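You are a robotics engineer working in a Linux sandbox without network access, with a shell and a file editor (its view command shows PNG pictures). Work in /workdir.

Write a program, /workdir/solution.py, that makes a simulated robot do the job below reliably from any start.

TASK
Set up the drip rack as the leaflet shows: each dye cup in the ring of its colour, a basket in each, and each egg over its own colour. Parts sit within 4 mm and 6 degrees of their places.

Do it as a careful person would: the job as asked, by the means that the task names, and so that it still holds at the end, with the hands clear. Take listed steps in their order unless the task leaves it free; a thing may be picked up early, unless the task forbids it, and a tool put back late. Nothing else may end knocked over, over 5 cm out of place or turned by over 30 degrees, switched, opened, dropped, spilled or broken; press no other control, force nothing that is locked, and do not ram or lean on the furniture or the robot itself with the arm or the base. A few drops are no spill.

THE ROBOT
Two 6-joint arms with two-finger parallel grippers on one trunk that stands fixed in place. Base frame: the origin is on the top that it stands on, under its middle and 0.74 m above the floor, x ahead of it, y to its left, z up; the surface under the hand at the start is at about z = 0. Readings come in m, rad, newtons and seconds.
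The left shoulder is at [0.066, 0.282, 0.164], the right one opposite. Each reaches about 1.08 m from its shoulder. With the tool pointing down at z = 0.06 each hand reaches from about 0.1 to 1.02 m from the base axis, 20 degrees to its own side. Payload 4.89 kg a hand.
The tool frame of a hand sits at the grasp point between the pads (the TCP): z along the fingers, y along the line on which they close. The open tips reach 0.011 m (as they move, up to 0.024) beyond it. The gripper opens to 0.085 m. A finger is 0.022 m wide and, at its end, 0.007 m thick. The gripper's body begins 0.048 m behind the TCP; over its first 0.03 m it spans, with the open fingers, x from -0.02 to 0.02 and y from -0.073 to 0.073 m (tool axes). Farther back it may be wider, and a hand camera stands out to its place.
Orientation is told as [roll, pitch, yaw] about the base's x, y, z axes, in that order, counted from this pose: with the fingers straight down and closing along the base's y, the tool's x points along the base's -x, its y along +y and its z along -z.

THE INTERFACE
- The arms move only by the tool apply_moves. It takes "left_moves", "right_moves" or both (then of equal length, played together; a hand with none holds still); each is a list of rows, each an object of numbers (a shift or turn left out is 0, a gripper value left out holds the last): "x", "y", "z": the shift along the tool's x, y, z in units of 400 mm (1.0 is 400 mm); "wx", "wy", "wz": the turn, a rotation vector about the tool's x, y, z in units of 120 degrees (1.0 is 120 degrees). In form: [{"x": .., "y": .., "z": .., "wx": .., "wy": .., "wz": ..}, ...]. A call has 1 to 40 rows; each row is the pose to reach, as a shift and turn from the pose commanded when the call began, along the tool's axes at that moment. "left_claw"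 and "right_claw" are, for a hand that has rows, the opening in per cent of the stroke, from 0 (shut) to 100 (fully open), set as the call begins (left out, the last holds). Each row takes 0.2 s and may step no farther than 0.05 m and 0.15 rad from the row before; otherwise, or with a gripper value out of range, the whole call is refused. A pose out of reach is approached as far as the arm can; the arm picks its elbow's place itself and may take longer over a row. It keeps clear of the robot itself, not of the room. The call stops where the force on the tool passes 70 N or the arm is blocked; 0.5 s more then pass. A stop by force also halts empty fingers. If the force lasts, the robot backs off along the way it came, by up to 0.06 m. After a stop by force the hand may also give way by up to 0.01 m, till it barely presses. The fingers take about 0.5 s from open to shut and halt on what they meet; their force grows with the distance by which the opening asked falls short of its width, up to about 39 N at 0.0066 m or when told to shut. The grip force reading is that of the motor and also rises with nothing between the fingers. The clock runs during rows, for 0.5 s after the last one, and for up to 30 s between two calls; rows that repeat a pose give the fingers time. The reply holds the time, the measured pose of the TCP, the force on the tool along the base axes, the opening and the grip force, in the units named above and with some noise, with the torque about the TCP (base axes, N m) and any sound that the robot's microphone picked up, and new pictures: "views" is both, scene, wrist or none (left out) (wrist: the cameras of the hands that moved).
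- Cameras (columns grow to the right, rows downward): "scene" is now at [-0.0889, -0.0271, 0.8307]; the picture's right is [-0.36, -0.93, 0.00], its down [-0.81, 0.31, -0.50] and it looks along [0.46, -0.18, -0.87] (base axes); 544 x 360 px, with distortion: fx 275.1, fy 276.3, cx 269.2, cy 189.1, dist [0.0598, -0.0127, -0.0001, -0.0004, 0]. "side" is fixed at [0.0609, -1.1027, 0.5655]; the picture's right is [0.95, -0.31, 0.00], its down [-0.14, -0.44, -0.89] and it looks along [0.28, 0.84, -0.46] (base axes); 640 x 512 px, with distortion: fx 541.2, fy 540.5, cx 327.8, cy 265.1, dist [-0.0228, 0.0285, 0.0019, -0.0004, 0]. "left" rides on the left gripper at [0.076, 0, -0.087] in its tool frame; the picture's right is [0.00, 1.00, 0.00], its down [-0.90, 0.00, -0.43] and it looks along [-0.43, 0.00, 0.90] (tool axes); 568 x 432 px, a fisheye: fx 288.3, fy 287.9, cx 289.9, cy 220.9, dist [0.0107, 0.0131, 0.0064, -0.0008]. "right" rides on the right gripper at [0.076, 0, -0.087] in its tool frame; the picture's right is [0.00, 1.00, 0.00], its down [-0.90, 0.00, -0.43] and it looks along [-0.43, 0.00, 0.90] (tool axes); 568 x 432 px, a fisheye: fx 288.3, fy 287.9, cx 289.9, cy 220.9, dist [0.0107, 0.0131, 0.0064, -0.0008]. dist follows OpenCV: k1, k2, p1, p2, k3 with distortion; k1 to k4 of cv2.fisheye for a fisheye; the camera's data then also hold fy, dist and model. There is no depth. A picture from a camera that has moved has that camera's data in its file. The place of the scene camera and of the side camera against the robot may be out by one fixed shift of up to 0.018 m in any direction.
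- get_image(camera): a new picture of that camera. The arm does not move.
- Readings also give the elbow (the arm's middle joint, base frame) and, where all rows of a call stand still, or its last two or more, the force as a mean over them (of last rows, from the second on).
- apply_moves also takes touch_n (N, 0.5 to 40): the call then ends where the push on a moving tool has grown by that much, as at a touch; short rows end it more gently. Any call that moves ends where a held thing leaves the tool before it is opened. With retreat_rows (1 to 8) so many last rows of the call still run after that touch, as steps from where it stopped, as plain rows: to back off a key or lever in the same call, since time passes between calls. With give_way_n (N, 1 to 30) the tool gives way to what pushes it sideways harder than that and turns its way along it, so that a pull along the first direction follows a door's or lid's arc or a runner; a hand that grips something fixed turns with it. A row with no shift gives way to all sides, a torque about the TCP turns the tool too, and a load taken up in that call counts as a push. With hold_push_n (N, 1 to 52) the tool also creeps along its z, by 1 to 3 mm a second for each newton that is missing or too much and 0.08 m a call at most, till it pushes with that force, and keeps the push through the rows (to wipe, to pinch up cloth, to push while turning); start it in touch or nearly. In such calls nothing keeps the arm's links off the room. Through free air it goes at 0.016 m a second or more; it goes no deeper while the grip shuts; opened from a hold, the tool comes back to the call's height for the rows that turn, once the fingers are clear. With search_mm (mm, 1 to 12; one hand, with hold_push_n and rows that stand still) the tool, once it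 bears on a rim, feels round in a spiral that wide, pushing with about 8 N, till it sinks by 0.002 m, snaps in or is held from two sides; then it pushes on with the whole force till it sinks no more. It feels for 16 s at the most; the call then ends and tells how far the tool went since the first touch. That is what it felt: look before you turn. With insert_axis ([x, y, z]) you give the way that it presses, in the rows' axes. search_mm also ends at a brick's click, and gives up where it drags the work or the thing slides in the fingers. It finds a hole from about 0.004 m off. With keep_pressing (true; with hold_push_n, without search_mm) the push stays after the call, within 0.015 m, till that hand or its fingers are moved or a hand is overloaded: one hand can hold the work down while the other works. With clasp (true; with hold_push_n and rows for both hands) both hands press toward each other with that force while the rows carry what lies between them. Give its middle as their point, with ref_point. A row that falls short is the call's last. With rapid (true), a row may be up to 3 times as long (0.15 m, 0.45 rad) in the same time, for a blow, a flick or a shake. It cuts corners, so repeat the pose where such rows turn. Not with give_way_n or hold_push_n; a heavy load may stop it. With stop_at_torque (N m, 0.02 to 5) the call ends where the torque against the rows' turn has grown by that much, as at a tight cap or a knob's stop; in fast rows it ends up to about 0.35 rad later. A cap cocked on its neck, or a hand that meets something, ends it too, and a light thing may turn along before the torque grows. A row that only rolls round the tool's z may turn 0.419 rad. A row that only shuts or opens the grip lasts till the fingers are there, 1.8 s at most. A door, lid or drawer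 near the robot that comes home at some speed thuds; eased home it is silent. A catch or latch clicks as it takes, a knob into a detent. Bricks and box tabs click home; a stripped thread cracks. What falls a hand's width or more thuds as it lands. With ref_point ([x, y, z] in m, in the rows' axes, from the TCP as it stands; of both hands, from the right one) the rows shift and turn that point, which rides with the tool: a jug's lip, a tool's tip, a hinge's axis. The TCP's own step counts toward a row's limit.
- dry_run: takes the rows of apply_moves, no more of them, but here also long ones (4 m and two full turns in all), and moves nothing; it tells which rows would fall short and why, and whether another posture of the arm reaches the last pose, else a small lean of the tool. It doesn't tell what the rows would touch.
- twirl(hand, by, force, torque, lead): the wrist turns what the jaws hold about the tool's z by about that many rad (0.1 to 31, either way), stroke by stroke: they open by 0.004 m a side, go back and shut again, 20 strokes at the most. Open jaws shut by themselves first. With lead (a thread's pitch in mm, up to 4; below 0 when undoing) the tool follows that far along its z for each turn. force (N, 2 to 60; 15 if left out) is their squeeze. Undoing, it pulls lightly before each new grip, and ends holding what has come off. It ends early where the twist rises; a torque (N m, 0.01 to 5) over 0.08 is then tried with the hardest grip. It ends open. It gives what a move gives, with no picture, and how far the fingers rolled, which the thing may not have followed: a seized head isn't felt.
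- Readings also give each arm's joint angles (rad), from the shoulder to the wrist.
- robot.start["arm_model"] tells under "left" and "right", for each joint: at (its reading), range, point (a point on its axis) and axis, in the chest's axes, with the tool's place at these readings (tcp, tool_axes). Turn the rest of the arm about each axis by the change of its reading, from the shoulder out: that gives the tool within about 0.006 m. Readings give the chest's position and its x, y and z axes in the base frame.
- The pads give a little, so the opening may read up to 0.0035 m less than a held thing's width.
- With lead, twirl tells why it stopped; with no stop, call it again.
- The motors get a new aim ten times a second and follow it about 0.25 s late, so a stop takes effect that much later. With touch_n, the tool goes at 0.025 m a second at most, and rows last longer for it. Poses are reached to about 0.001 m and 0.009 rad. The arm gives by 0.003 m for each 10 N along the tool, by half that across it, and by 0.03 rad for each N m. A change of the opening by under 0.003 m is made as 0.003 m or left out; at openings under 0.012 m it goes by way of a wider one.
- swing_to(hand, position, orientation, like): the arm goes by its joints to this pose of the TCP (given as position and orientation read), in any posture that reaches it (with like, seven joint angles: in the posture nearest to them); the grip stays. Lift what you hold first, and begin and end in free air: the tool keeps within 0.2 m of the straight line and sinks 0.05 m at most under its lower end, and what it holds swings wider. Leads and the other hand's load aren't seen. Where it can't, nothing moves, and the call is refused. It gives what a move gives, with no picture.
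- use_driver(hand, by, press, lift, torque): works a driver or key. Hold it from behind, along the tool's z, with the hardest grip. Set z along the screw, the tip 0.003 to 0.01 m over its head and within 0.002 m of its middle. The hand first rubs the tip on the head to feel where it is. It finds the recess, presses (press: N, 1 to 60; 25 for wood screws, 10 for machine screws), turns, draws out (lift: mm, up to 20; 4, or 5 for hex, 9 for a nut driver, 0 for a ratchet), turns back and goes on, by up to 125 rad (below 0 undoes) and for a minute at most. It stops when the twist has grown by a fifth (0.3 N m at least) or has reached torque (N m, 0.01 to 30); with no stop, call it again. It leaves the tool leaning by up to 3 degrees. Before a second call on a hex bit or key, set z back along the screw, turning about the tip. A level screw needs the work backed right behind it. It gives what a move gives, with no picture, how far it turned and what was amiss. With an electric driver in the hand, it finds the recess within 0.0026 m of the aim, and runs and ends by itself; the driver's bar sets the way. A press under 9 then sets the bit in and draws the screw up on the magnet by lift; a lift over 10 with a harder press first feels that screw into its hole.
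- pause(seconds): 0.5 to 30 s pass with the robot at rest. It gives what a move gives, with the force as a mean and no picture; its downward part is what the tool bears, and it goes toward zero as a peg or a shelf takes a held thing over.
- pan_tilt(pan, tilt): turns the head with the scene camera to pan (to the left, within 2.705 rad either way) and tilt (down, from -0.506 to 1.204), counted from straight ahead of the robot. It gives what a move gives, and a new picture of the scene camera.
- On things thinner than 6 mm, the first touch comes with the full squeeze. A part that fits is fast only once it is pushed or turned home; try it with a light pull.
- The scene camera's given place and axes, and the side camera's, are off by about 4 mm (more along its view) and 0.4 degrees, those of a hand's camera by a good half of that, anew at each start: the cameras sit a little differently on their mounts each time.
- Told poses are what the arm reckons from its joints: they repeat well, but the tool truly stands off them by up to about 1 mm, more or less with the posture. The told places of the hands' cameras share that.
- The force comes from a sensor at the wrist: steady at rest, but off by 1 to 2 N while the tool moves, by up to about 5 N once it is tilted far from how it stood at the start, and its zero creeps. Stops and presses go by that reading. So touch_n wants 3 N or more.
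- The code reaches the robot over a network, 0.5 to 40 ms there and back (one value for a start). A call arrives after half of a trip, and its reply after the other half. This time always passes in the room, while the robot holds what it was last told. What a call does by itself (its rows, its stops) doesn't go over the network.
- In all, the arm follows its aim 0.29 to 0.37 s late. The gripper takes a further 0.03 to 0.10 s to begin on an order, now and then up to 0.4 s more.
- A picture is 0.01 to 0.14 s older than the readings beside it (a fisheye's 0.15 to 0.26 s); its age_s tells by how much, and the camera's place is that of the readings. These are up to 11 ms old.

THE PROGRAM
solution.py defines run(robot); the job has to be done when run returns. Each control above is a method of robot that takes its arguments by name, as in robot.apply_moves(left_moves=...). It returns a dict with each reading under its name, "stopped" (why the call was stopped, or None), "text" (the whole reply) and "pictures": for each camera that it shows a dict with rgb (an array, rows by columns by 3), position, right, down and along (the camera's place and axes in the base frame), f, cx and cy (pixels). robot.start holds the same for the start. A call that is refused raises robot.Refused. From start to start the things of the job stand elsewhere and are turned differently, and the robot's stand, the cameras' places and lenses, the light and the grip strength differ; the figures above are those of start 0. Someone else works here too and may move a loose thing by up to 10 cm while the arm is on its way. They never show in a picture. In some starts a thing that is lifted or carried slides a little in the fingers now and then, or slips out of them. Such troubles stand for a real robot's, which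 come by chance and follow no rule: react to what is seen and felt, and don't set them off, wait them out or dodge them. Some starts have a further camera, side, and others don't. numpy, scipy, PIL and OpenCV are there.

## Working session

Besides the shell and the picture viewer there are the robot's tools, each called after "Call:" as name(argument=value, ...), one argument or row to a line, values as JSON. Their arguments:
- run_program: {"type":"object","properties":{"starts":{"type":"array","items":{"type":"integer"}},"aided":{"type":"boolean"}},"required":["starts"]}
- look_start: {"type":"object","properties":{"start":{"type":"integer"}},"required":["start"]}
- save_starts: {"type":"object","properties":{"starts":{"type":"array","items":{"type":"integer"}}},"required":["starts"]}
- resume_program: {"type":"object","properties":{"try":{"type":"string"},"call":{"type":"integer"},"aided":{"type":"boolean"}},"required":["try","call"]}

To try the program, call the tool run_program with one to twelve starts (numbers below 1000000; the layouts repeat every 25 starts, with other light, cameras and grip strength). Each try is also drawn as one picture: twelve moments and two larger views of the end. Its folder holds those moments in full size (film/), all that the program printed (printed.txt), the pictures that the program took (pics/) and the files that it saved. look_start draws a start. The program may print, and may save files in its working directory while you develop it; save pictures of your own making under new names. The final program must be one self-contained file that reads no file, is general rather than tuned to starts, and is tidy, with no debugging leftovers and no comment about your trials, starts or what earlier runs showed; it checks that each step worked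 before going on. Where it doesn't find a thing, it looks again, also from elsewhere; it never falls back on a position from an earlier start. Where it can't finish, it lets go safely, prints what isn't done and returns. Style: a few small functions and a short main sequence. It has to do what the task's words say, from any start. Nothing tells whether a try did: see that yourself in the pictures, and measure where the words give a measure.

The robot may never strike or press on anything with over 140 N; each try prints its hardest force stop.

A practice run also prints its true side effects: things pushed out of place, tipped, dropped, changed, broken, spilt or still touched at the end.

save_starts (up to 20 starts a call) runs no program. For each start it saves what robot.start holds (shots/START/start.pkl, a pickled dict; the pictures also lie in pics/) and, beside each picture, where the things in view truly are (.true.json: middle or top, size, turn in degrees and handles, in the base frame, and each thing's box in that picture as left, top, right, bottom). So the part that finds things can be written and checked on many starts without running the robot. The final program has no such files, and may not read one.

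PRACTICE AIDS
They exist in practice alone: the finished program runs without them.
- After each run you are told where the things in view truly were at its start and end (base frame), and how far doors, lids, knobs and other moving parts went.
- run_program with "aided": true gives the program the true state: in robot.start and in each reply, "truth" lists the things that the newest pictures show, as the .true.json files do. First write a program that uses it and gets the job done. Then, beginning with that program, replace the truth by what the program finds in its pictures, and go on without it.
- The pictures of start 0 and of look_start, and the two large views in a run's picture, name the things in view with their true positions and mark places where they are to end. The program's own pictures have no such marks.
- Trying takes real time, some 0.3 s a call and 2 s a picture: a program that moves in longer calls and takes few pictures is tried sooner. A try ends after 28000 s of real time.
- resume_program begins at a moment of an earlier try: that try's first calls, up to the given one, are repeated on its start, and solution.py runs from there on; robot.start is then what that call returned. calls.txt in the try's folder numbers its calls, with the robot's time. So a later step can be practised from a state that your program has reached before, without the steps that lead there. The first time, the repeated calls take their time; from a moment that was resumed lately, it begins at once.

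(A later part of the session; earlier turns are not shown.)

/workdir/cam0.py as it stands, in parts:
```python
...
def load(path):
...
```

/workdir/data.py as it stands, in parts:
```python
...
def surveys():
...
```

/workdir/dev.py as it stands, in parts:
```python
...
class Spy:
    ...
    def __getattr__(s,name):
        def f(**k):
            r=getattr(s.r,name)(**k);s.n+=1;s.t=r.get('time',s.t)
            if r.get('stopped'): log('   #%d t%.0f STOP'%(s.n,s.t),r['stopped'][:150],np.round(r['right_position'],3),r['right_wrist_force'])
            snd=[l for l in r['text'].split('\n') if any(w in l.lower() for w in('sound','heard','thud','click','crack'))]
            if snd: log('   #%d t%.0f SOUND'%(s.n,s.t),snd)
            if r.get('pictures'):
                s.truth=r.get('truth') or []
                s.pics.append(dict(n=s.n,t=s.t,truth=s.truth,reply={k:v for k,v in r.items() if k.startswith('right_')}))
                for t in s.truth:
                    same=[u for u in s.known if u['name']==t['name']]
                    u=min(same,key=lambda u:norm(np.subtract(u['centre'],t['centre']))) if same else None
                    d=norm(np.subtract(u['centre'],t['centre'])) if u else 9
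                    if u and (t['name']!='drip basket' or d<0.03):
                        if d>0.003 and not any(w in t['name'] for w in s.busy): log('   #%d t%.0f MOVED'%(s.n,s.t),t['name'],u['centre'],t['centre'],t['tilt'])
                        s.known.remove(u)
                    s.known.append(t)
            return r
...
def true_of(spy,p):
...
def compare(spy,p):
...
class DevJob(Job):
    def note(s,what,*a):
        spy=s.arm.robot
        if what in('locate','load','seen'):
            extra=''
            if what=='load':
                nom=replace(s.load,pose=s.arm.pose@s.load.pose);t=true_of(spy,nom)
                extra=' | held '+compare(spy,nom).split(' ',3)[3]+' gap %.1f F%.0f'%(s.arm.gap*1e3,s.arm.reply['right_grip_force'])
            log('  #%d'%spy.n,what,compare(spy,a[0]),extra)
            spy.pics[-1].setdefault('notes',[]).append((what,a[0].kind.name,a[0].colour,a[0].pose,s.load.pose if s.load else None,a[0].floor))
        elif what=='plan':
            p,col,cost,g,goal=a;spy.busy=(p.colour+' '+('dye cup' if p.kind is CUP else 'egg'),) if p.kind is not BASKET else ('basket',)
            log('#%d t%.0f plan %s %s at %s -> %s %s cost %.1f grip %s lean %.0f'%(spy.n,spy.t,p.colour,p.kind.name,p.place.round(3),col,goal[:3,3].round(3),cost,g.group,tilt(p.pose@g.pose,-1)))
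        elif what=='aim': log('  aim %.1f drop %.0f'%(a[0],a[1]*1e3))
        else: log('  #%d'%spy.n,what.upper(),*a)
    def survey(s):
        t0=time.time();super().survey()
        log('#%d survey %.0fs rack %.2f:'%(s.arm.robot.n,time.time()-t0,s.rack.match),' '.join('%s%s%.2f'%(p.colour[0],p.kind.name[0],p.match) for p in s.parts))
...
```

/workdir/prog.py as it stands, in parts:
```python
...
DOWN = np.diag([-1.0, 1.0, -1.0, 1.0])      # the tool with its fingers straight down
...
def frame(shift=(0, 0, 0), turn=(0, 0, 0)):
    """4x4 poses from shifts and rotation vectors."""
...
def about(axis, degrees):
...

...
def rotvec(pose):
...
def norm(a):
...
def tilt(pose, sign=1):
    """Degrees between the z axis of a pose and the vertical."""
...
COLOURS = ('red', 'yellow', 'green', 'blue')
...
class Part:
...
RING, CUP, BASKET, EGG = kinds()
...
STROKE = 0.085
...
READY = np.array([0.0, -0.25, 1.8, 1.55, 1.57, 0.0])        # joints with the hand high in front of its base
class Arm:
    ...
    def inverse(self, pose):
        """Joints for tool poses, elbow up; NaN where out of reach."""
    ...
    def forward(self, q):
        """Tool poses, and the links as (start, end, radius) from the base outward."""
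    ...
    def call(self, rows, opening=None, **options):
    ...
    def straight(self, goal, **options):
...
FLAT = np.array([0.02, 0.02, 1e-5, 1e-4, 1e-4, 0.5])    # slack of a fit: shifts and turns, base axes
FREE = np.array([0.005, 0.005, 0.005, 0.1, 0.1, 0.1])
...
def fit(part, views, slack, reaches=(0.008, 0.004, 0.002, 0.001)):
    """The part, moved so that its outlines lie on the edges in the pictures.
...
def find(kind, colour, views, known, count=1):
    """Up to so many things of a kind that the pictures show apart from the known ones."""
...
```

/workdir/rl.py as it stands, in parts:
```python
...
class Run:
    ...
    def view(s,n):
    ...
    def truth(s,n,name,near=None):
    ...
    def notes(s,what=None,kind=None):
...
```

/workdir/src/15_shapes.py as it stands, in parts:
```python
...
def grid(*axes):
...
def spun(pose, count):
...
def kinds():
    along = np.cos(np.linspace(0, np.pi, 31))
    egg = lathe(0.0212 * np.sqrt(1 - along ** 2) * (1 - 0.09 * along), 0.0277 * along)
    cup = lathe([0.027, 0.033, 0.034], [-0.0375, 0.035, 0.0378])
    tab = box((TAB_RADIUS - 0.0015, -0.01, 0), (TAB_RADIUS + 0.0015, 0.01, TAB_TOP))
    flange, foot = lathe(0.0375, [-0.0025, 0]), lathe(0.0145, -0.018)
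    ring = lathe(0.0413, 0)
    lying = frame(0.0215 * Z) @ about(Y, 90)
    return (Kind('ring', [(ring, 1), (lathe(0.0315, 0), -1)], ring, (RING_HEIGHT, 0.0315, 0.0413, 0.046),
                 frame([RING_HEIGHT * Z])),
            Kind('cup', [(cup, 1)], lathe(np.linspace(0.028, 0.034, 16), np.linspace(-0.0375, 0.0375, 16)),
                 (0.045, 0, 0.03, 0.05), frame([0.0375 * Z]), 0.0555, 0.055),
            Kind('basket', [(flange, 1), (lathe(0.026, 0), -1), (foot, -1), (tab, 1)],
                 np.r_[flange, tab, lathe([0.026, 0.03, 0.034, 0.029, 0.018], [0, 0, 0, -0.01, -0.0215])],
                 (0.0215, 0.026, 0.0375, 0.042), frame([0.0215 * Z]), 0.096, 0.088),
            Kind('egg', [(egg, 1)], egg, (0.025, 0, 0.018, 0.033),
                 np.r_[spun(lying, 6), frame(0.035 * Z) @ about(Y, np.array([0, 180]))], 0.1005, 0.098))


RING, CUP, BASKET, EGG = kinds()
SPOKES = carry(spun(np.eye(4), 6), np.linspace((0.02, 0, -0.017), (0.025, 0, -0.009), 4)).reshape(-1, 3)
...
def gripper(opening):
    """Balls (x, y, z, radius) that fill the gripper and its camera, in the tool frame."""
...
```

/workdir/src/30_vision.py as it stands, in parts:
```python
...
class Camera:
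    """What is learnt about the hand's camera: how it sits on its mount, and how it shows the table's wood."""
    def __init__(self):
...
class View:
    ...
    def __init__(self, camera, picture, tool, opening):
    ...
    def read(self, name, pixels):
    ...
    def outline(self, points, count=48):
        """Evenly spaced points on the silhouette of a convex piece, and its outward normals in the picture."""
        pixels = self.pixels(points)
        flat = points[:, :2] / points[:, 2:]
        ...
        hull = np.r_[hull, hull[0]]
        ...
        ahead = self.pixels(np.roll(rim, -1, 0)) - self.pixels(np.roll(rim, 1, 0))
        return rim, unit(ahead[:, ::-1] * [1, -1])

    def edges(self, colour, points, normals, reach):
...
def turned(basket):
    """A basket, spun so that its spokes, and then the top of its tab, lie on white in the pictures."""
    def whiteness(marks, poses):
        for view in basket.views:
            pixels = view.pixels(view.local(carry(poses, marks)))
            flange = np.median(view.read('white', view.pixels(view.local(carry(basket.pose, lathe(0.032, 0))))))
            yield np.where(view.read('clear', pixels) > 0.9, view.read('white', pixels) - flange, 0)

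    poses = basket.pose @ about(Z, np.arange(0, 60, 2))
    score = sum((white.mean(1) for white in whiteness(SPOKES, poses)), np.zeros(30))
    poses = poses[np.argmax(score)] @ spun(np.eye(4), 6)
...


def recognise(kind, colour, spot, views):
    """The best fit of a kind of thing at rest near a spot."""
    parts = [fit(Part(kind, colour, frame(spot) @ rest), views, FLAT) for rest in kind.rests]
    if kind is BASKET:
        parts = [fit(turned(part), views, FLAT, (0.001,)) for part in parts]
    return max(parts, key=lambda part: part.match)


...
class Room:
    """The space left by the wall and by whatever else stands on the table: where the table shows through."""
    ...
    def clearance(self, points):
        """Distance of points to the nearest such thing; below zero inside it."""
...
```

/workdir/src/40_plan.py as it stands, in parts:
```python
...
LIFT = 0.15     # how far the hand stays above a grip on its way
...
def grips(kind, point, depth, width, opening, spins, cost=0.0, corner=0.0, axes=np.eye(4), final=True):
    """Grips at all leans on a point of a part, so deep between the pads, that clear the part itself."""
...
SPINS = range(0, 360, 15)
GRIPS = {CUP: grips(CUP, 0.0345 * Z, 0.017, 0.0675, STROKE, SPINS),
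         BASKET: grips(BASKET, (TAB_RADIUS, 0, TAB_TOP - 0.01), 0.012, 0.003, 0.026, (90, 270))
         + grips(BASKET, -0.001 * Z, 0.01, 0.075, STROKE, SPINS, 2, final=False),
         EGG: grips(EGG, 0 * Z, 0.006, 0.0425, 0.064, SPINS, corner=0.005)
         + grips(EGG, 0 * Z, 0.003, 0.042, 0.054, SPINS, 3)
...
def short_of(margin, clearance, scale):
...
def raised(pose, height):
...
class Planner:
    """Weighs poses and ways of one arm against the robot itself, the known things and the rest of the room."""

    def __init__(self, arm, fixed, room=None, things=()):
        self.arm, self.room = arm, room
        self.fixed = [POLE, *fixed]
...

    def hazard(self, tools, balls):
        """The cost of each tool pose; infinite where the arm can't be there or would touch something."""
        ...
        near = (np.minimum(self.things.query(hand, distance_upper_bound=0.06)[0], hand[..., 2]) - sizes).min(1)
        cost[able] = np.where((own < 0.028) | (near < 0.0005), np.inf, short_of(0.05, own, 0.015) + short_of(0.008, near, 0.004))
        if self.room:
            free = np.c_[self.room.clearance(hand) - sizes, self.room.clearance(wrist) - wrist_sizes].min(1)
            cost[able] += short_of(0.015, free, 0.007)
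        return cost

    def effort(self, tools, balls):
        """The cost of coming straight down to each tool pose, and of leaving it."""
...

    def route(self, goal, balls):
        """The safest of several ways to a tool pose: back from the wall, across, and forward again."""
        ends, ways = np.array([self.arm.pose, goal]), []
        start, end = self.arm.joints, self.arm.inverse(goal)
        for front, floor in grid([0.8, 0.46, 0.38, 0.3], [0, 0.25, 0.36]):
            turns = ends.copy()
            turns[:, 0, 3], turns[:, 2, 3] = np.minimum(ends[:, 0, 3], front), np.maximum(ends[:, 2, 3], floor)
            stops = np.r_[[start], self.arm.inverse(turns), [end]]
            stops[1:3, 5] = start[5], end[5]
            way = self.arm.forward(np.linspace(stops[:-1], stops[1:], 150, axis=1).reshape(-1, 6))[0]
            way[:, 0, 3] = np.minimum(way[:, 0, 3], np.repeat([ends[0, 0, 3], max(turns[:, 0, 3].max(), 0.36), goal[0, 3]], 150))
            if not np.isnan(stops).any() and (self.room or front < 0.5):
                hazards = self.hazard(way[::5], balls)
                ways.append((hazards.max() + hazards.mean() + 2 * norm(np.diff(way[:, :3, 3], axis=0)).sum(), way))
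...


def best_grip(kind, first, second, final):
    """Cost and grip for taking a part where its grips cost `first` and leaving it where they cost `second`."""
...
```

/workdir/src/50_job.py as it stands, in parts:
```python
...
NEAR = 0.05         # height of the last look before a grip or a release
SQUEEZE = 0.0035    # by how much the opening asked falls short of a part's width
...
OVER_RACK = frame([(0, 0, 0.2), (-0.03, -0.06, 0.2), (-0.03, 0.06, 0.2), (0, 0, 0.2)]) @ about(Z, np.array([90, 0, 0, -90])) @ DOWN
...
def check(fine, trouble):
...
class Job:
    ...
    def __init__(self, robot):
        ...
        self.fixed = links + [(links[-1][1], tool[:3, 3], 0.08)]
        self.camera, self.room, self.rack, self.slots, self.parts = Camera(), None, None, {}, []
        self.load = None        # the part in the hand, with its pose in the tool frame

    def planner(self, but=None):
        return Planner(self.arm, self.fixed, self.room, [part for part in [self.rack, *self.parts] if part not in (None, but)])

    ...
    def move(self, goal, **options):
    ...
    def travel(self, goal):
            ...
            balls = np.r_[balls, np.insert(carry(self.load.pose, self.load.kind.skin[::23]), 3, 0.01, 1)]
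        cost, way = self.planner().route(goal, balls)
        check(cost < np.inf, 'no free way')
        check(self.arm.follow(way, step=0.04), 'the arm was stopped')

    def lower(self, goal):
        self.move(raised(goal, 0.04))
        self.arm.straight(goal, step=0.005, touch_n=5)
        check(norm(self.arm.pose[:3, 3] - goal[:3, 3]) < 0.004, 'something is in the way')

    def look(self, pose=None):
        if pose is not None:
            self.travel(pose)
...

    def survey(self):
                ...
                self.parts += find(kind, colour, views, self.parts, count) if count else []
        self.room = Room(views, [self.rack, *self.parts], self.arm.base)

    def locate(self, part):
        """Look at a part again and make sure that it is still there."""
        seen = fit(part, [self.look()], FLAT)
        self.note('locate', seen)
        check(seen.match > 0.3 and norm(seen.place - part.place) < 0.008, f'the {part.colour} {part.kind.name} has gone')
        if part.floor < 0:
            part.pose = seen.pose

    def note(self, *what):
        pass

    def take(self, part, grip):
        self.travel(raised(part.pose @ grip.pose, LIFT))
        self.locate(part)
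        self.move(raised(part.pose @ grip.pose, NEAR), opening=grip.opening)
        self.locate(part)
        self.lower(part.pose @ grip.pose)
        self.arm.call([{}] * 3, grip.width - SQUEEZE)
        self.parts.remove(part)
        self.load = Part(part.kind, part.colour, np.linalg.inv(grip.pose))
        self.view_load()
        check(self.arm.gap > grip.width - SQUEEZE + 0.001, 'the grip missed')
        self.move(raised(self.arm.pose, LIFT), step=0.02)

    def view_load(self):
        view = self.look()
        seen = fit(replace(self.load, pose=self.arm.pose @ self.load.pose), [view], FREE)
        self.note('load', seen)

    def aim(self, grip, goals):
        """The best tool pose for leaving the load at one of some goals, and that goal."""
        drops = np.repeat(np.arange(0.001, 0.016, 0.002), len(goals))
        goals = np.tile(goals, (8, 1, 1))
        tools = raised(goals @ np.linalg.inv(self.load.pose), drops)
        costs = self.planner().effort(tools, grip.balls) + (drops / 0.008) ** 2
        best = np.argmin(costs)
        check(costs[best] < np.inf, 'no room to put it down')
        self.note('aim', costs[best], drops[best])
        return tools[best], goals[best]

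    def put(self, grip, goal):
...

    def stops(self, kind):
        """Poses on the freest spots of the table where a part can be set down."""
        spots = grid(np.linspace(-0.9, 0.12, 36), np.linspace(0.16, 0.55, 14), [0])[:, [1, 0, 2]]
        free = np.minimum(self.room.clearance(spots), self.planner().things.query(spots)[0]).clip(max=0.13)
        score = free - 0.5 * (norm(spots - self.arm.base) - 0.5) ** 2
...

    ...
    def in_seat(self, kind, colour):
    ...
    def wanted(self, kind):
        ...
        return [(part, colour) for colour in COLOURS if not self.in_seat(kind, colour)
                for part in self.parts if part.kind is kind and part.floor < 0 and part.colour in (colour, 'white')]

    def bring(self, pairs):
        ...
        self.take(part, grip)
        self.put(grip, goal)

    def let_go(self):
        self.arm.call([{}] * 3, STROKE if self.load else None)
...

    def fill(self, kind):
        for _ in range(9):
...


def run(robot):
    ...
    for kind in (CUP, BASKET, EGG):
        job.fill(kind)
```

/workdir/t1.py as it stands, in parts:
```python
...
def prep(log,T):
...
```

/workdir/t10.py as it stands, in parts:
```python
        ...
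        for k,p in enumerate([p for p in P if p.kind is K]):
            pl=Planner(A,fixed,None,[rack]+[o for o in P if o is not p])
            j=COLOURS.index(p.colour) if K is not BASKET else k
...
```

View /workdir/tmp/a.png

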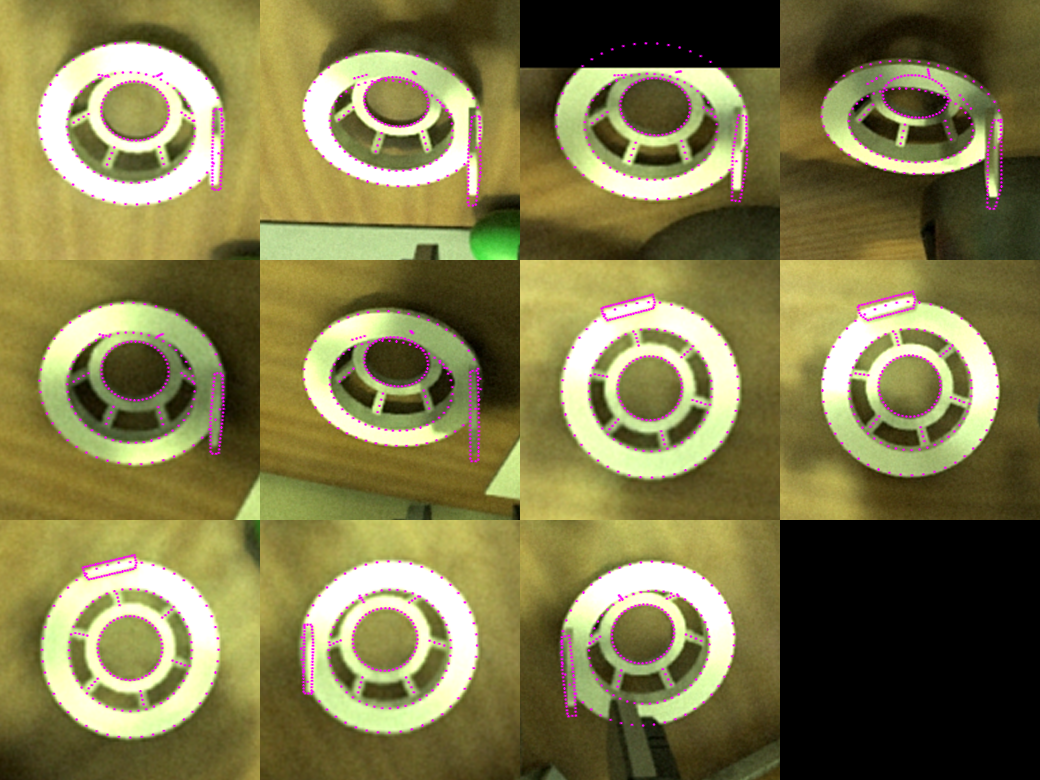

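```bash
cd /workdir && cat > t13.py <<'E'
from rl import *;from t1 import prep,tr;from data import surveys
LOOSE=FREE*[1,1,1,2,2,2]
r=Run('010_start0')
for sv,ns in (((457,486),(487,489)),((457,486),(506,509,511)),((310,341),(342,344)),((310,341),(363,365)),((380,410),(412,414)),((0,0),(431,434,436))):
    S=[r.view(n) for n in r.P if sv[0]<=n<=sv[1]];N=[r.view(n) for n in ns]
    p=[p for n,p,_ in r.notes('locate') if n==ns[-1]][0]
    if ns[0]==506: S=[]
    S=fit(p,S,FLAT).views if S else []
    print(ns,'truth',r.truth(ns[-1],p.colour+' egg')['tilt'],['%.1f(%d)'%(tilt(fit(p,V,LOOSE).pose),len(V)) for V in (S,N[-1:],N[-2:],N,S+N) if V])
for name,log,T,sc in list(surveys())[:8]:
    V,rack,msg=prep(log,T);out=[]
    for col in COLOURS:
        for p in find(EGG,col,V,[Part(CUP,'',frame(t['centre'])) for t in T if 'cup' in t['name']]):
            q=fit(p,p.views,LOOSE);out.append('%.1f/%d(%d)'%(tilt(q.pose),tr(T,EGG,col)[0]['tilt'] if tr(T,EGG,col) else -1,len(p.views)))
    print(name,*out)
E
python3 t13.py
```

```text
(487, 489) truth 97 ['95.9(8)', '91.0(1)', '92.5(2)', '92.5(2)', '94.8(10)']
(506, 509, 511) truth 101 ['105.5(1)', '104.6(2)', '104.4(3)', '104.4(3)']
(342, 344) truth 90 ['88.1(6)', '90.7(1)', '89.4(2)', '89.4(2)', '88.2(8)']
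(363, 365) truth 90 ['86.5(7)', '90.0(1)', '89.6(2)', '89.6(2)', '87.5(9)']
(412, 414) truth 90 ['100.9(5)', '87.9(1)', '87.8(2)', '87.8(2)', '98.3(7)']
(431, 434, 436) truth 90 ['88.3(1)', '87.9(2)', '91.9(3)', '91.9(3)']
009_start400 86.7/90(8) 96.9/90(4) 89.5/90(10) 85.4/90(10)
009_start426 89.4/90(9) 97.8/90(5) 86.1/90(3) 92.2/90(10)
009_start452 90.8/90(12) 96.9/90(7) 89.0/90(9) 90.6/90(8)
009_start479 0.9/0(11) 86.6/90(7) 91.9/90(6) 89.9/90(9)
009_start508 90.0/90(9) 2.8/0(13) 91.4/90(8) 90.7/90(12)
009_start540 0.2/0(12) 76.2/90(4) 89.1/90(9) 77.7/90(9)
009_start566 93.1/90(7) 76.4/90(8) 89.7/90(8) 90.8/90(11)
009_start594 90.7/90(8) 99.7/90(8) 90.9/90(9) 0.9/0(12)
```

```bash
cd /workdir && python3 - <<'E'
p='src/15_shapes.py';s=open(p).read()
s=s.replace("(foot, -1), (tab, 1)]","(foot, -1)]")
open(p,'w').write(s)
p='src/30_vision.py';s=open(p).read()
s=s.replace("""    poses = basket.pose @ about(Z, np.arange(0, 60, 2))
    score = sum((white.mean(1) for white in whiteness(SPOKES, poses)), np.zeros(30))""","""    poses = basket.pose @ about(Z, np.arange(60))
    score = sum((white.mean(1) for white in whiteness(SPOKES, poses)), np.zeros(60))""")
s=s.replace("""    parts = [fit(Part(kind, colour, frame(spot) @ rest), views, FLAT) for rest in kind.rests]
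    if kind is BASKET:
        parts = [fit(turned(part), views, FLAT, (0.001,)) for part in parts]
    return max(parts, key=lambda part: part.match)""","""    parts = [fit(Part(kind, colour, frame(spot) @ rest), views, FLAT) for rest in kind.rests]
    return turned(max(parts, key=lambda part: part.match))""")
s=s.replace('''    """A basket, spun so that its spokes, and then the top of its tab, lie on white in the pictures."""
''','''    """A basket, spun so that its spokes, and then the top of its tab, lie on white in the pictures."""
    if basket.kind is not BASKET:
        return basket

''')
open(p,'w').write(s)
p='src/40_plan.py';s=open(p).read()
a=s.index("         BASKET: grips(BASKET, (TAB");b=s.index("         EGG: grips")
s=s[:a]+"         BASKET: grips(BASKET, -0.001 * Z, 0.009, 0.074, STROKE, SPINS),\n"+s[b:]
a=s.index("    def route(");b=s.index("def best_grip")
s=s[:a]+'''    def route(self, goal, balls):
        """Cost and poses of the safest way to a tool pose, with the arm drawn up more or less at both ends."""
        ends, ways = np.array([self.arm.joints, self.arm.inverse(goal)]), []
        drawn_up = np.c_[ends[:, 0], np.tile(READY[1:5], (2, 1)), ends[:, 5]]
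        for shares in grid([0, 0.3, 0.6, 1], [0, 0.3, 0.6, 1]):
            stops = np.r_[ends[:1], ends + shares[:, None] * (drawn_up - ends), ends[1:]]
            way = self.arm.forward(np.linspace(stops[:-1], stops[1:], 200, axis=1).reshape(-1, 6))[0]
            hazards = self.hazard(way[8::8], balls)
            ways.append((hazards.max() + hazards.mean() + 3 * norm(np.diff(way[:, :3, 3], axis=0)).sum(), way))
        return min(ways, key=lambda way: way[0])


'''+s[b:]
s=s.replace("""    def __init__(self, arm, fixed, room=None, things=()):
        self.arm, self.room = arm, room""","""    def __init__(self, arm, fixed, clearance, things):
        self.arm, self.clearance = arm, clearance""")
s=s.replace("""        cost[able] = np.where((own < 0.028) | (near < 0.0005), np.inf, short_of(0.05, own, 0.015) + short_of(0.008, near, 0.004))
        if self.room:
            free = np.c_[self.room.clearance(hand) - sizes, self.room.clearance(wrist) - wrist_sizes].min(1)
            cost[able] += short_of(0.015, free, 0.007)
""","""        free = np.c_[self.clearance(hand) - sizes, self.clearance(wrist) - wrist_sizes].min(1)
        costs = short_of(0.05, own, 0.015) + short_of(0.008, near, 0.004) + short_of(0.015, free, 0.007)
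        cost[able] = np.where((own < 0.028) | (near < 0.0005), np.inf, costs)
""")
open(p,'w').write(s)

p='src/50_job.py';s=open(p).read()
s=s.replace("""        self.camera, self.room, self.rack, self.slots, self.parts = Camera(), None, None, {}, []
        self.load = None        # the part in the hand, with its pose in the tool frame
""","""        self.camera, self.rack, self.slots, self.parts = Camera(), None, {}, []
        self.clearance = lambda points: np.minimum(points[..., 2] - Room.TALLEST, 0.66 - points[..., 0])
        self.load = None        # the part in the hand, with its pose in the tool frame
        self.grip = self.origin = None      # how it is held, and where the tool took it
""")
s=s.replace("Planner(self.arm, self.fixed, self.room,","Planner(self.arm, self.fixed, self.clearance,")
s=s.replace("self.room = Room(views, [self.rack, *self.parts], self.arm.base)","self.clearance = Room(views, [self.rack, *self.parts], self.arm.base).clearance")
s=s.replace("self.room.clearance(spots)","self.clearance(spots)")
s=s.replace("""        cost, way = self.planner().route(goal, balls)
""","""        check(not np.isnan(self.arm.inverse(goal)).any(), 'out of reach')
        cost, way = self.planner().route(goal, balls)
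""")
a=s.index("    def lower(");b=s.index("    def look(")
s=s[:a]+'''    def lower(self, goal):
        """Come down to a pose until the tool is there or touches something; how far it stays short of it."""
        self.move(raised(goal, 0.04))
        self.arm.straight(goal, step=0.005, touch_n=5)
        return norm(self.arm.pose[:3, 3] - goal[:3, 3])

'''+s[b:]
a=s.index("    def locate(");b=s.index("    def stops(")
s=s[:a]+'''    def locate(self, part):
        """Look at a part again and make sure that it is still there."""
        seen = fit(part, [self.look()], FLAT)
        self.note('locate', seen)
        check(seen.match > 0.3 and norm(seen.place - part.place) < 0.008, f'the {part.colour} {part.kind.name} has gone')
        if part.floor < 0:
            part.pose, part.views = seen.pose, [*part.views, *seen.views]
            part.pose = turned(part).pose

    def note(self, *what):
        pass

    def holding(self):
        return self.load is not None and self.arm.gap > self.grip.width - SQUEEZE + 0.001

    def take(self, part, grip):
        self.travel(raised(part.pose @ grip.pose, LIFT))
        planned = part.pose
        self.locate(part)
        check(norm(rotvec(np.linalg.inv(planned) @ part.pose)) < 0.35, 'it is turned otherwise')
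        self.move(raised(part.pose @ grip.pose, NEAR), opening=grip.opening)
        self.locate(part)
        self.grip, self.origin = grip, part.pose @ grip.pose
        self.note('grip', part)
        check(self.lower(self.origin) < 0.004, 'something is in the way of the fingers')
        self.arm.call([{}] * 4, grip.width - SQUEEZE)
        self.parts.remove(part)
        self.load = Part(part.kind, part.colour, np.linalg.inv(grip.pose))
        check(self.holding(), 'the grip missed')
        self.move(raised(self.arm.pose, LIFT), step=0.02)

    def watch_load(self):
        """See that the part is still in the hand, and follow it if it has slid."""
        view = self.look()
        check(self.holding(), 'the part slipped out')
        believed = replace(self.load, pose=self.arm.pose @ self.load.pose)
        seen, still = fit(believed, [view], FREE), fit(believed, [view], FREE, ())
        self.note('load', seen, still)
        if seen.match > still.match + 0.08:
            self.load.pose = np.linalg.inv(self.arm.pose) @ seen.pose

    def aim(self, goals):
        """The best tool pose for leaving the load at one of some goals, and that goal."""
        drops = np.repeat(np.arange(0.0005, 0.016, 0.002), len(goals))
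        goals = np.tile(goals, (8, 1, 1))
        tools = raised(goals @ np.linalg.inv(self.load.pose), drops)
        costs = self.planner().effort(tools, self.grip.balls) + (drops / 0.006) ** 2
        best = np.argmin(costs)
        check(costs[best] < np.inf, 'there is no room to put the part down')
        self.aimed = costs[best], drops[best]
        return tools[best], goals[best]

    def put(self, goal):
        self.watch_load()
        tool, goal = self.aim(goal @ spun(np.eye(4), 1 if self.load.kind is BASKET else 24))
        self.travel(raised(tool, LIFT))
        self.watch_load()
        self.move(raised(self.aim([goal])[0], NEAR), step=0.02)
        self.watch_load()
        tool = self.aim([goal])[0]
        self.note('aim', *self.aimed)
        check(self.lower(tool) < 0.012, 'something is in the way of the part')
        self.arm.call([{}] * 4, self.grip.opening)
        part, self.load = replace(self.load, pose=goal), None
        if goal[2, 3] > 0.05:
            part.floor = part.kind.sunk
        self.parts.append(part)
        self.move(raised(tool, NEAR), step=0.015)
        self.move(raised(tool, LIFT), opening=STROKE)
        self.locate(part)

    def around(self, part):
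        """Tool poses from which the camera sees a part from several sides, as low as there is room for."""
        poses = []
        for side in (45, 135, 225, 315):
            turns, leans = grid([side, side - 20, side + 20], [-40, -25, -10]).T
            tools = frame(part.place) @ about(Z, turns) @ about(Y, leans) @ DOWN @ frame(-0.075 * Z)
            costs = self.planner().effort(tools, gripper(STROKE)) + (leans + 40) / 8
            poses += [tools[np.argmin(costs)]] if costs.min() < 6 else []
        return poses

'''+s[b:]
s=s.replace("self.put(grip, goal)","self.put(goal)")
a=s.index("    def let_go(");b=s.index("    def fill(")
s=s[:a]+'''    def rise(self):
        self.arm.straight(raised(self.arm.pose, max(0.19 - self.arm.pose[2, 3], 0.02)), step=0.02)

    def let_go(self):
        """Put back what is still held, and raise the open hand."""
        self.arm.call([{}] * 2)
        if self.holding():
            self.rise()
            self.travel(raised(self.origin, LIFT))
            self.lower(self.origin)
        if self.load:
            self.arm.call([{}] * 4, self.grip.opening)
        self.load = None
        self.rise()
        self.arm.call([{}] * 2, STROKE)

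'''+s[b:]
s=s.replace("""                for part in self.parts if part.kind is kind and part.floor < 0 and part.colour in (colour, 'white')]""","""                and (kind is not EGG or self.in_seat(BASKET, colour))
                for part in self.parts if part.kind is kind and part.floor < 0 and part.colour in (colour, 'white')]""")
s=s.replace("""        job.fill(kind)
""","""        job.fill(kind)
        job.note('stage', kind)
""")
open(p,'w').write(s)

s=open('dev.py').read()
a=s.index("                for t in s.truth:\n");b=s.index("            return r\n")
s=s[:a]+'''                left=list(s.known);new=[]
                pairs=sorted(((norm(np.subtract(u['centre'],t['centre'])),i,j) for i,t in enumerate(s.truth) for j,u in enumerate(left) if u['name']==t['name']))
                ui,uj=set(),set()
                for d,i,j in pairs:
                    if i in ui or j in uj or (d>0.15 and s.truth[i]['name'] in('leaflet','drip basket','white egg')): continue
                    ui.add(i);uj.add(j);t=s.truth[i]
                    if d>0.0025 and not any(w in t['name'] for w in s.busy): log('   #%d t%.0f MOVED'%(s.n,s.t),t['name'],left[j]['centre'],t['centre'],t['tilt'])
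                s.known=[u for j,u in enumerate(left) if j not in uj]+list(s.truth)
'''+s[b:]
s=s.replace("r['stopped'][:150]","r['stopped'][:90]")
s=s.replace("if what in('locate','load','seen'):","if what in('locate','load','seen','grip'):")
s=s.replace("""                nom=replace(s.load,pose=s.arm.pose@s.load.pose);t=true_of(spy,nom)
                extra=' | held '+compare(spy,nom).split(' ',3)[3]+""","""                extra=' | held '+compare(spy,a[1]).split(' ',2)[2]+""")
s=s.replace("""        elif what=='aim':""","""        elif what=='stage':
            spy.busy=();s.gather(a[0])
        elif what=='aim':""")
s=s.replace("""    def survey(s):""","""    def gather(s,kind):
        spy=s.arm.robot;P=[p for p in s.parts if p.kind is kind and p.floor>0]
        extra=frame([(-0.07,-0.07,0.18),(-0.07,0.07,0.18),(0,0.08,0.18),(0,-0.08,0.18)])@about(Z,np.array([0,0,-90,90]))@DOWN
        for tag,poses in [('shared',s.rack.pose@OVER_RACK)]+[('extra',s.rack.pose@extra)]*(kind is EGG)+[(p.colour,s.around(p)) for p in P if kind is EGG]:
            V=[]
            for pose in poses:
                try: V.append(s.look(pose));spy.pics[-1]['tag']=(kind.name,tag)
                except Mishap as e: log('gather',tag,e)
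            for p in P:
                if V and (tag in(p.colour,'shared')): log('  seen',tag,len(V),compare(spy,turned(fit(p,V,FREE))))
    def survey(s):""")
open('dev.py','w').write(s)
E
sh build.sh; sed -i 's/Planner(A,fixed,None,/Planner(A,fixed,lambda p:np.minimum(1,.667-p[...,0]),/' t10.py; time python3 t10.py
```

```text
import 0.9 {'cup': 408, 'basket': 576, 'egg': 1176}
0 12 6s e(0.41,-0.59 r0.39) inf/0
1 12 5s b(0.19,-0.36 r0.14) 4/2 e(0.37,0.08 r0.59) inf/0 e(0.13,-0.07 r0.35) 9/0
2 12 5s
3 no rack
4 no rack
5 12 5s b(0.19,-0.38 r0.14) 5/2
6 12 5s e(0.26,-0.54 r0.24) inf/0 e(0.29,-0.41 r0.23) inf/0
7 no rack
8 no rack
9 12 5s
10 12 5s e(0.30,-0.29 r0.27) inf/0 e(0.18,-0.53 r0.17) inf/1
11 no rack
12 12 5s b(0.19,-0.45 r0.13) 6/3 e(0.12,0.11 r0.53) inf/0
13 12 5s e(0.33,-0.35 r0.28) inf/0
14 12 5s e(0.14,-0.14 r0.29) inf/0
15 no rack
16 12 5s e(0.15,-0.11 r0.33) 9/0 e(0.33,-0.02 r0.48) inf/4
17 12 5s
18 no rack
19 12 6s e(0.16,-0.29 r0.17) inf/1
20 12 4s e(0.16,-0.24 r0.21) inf/0
21 12 6s
22 no rack
23 12 5s
24 12 4s e(0.09,-0.17 r0.25) 9/0 e(0.02,-0.29 r0.14) inf/3
real	1m26.210s
user	1m25.955s
sys	0m0.176s
```

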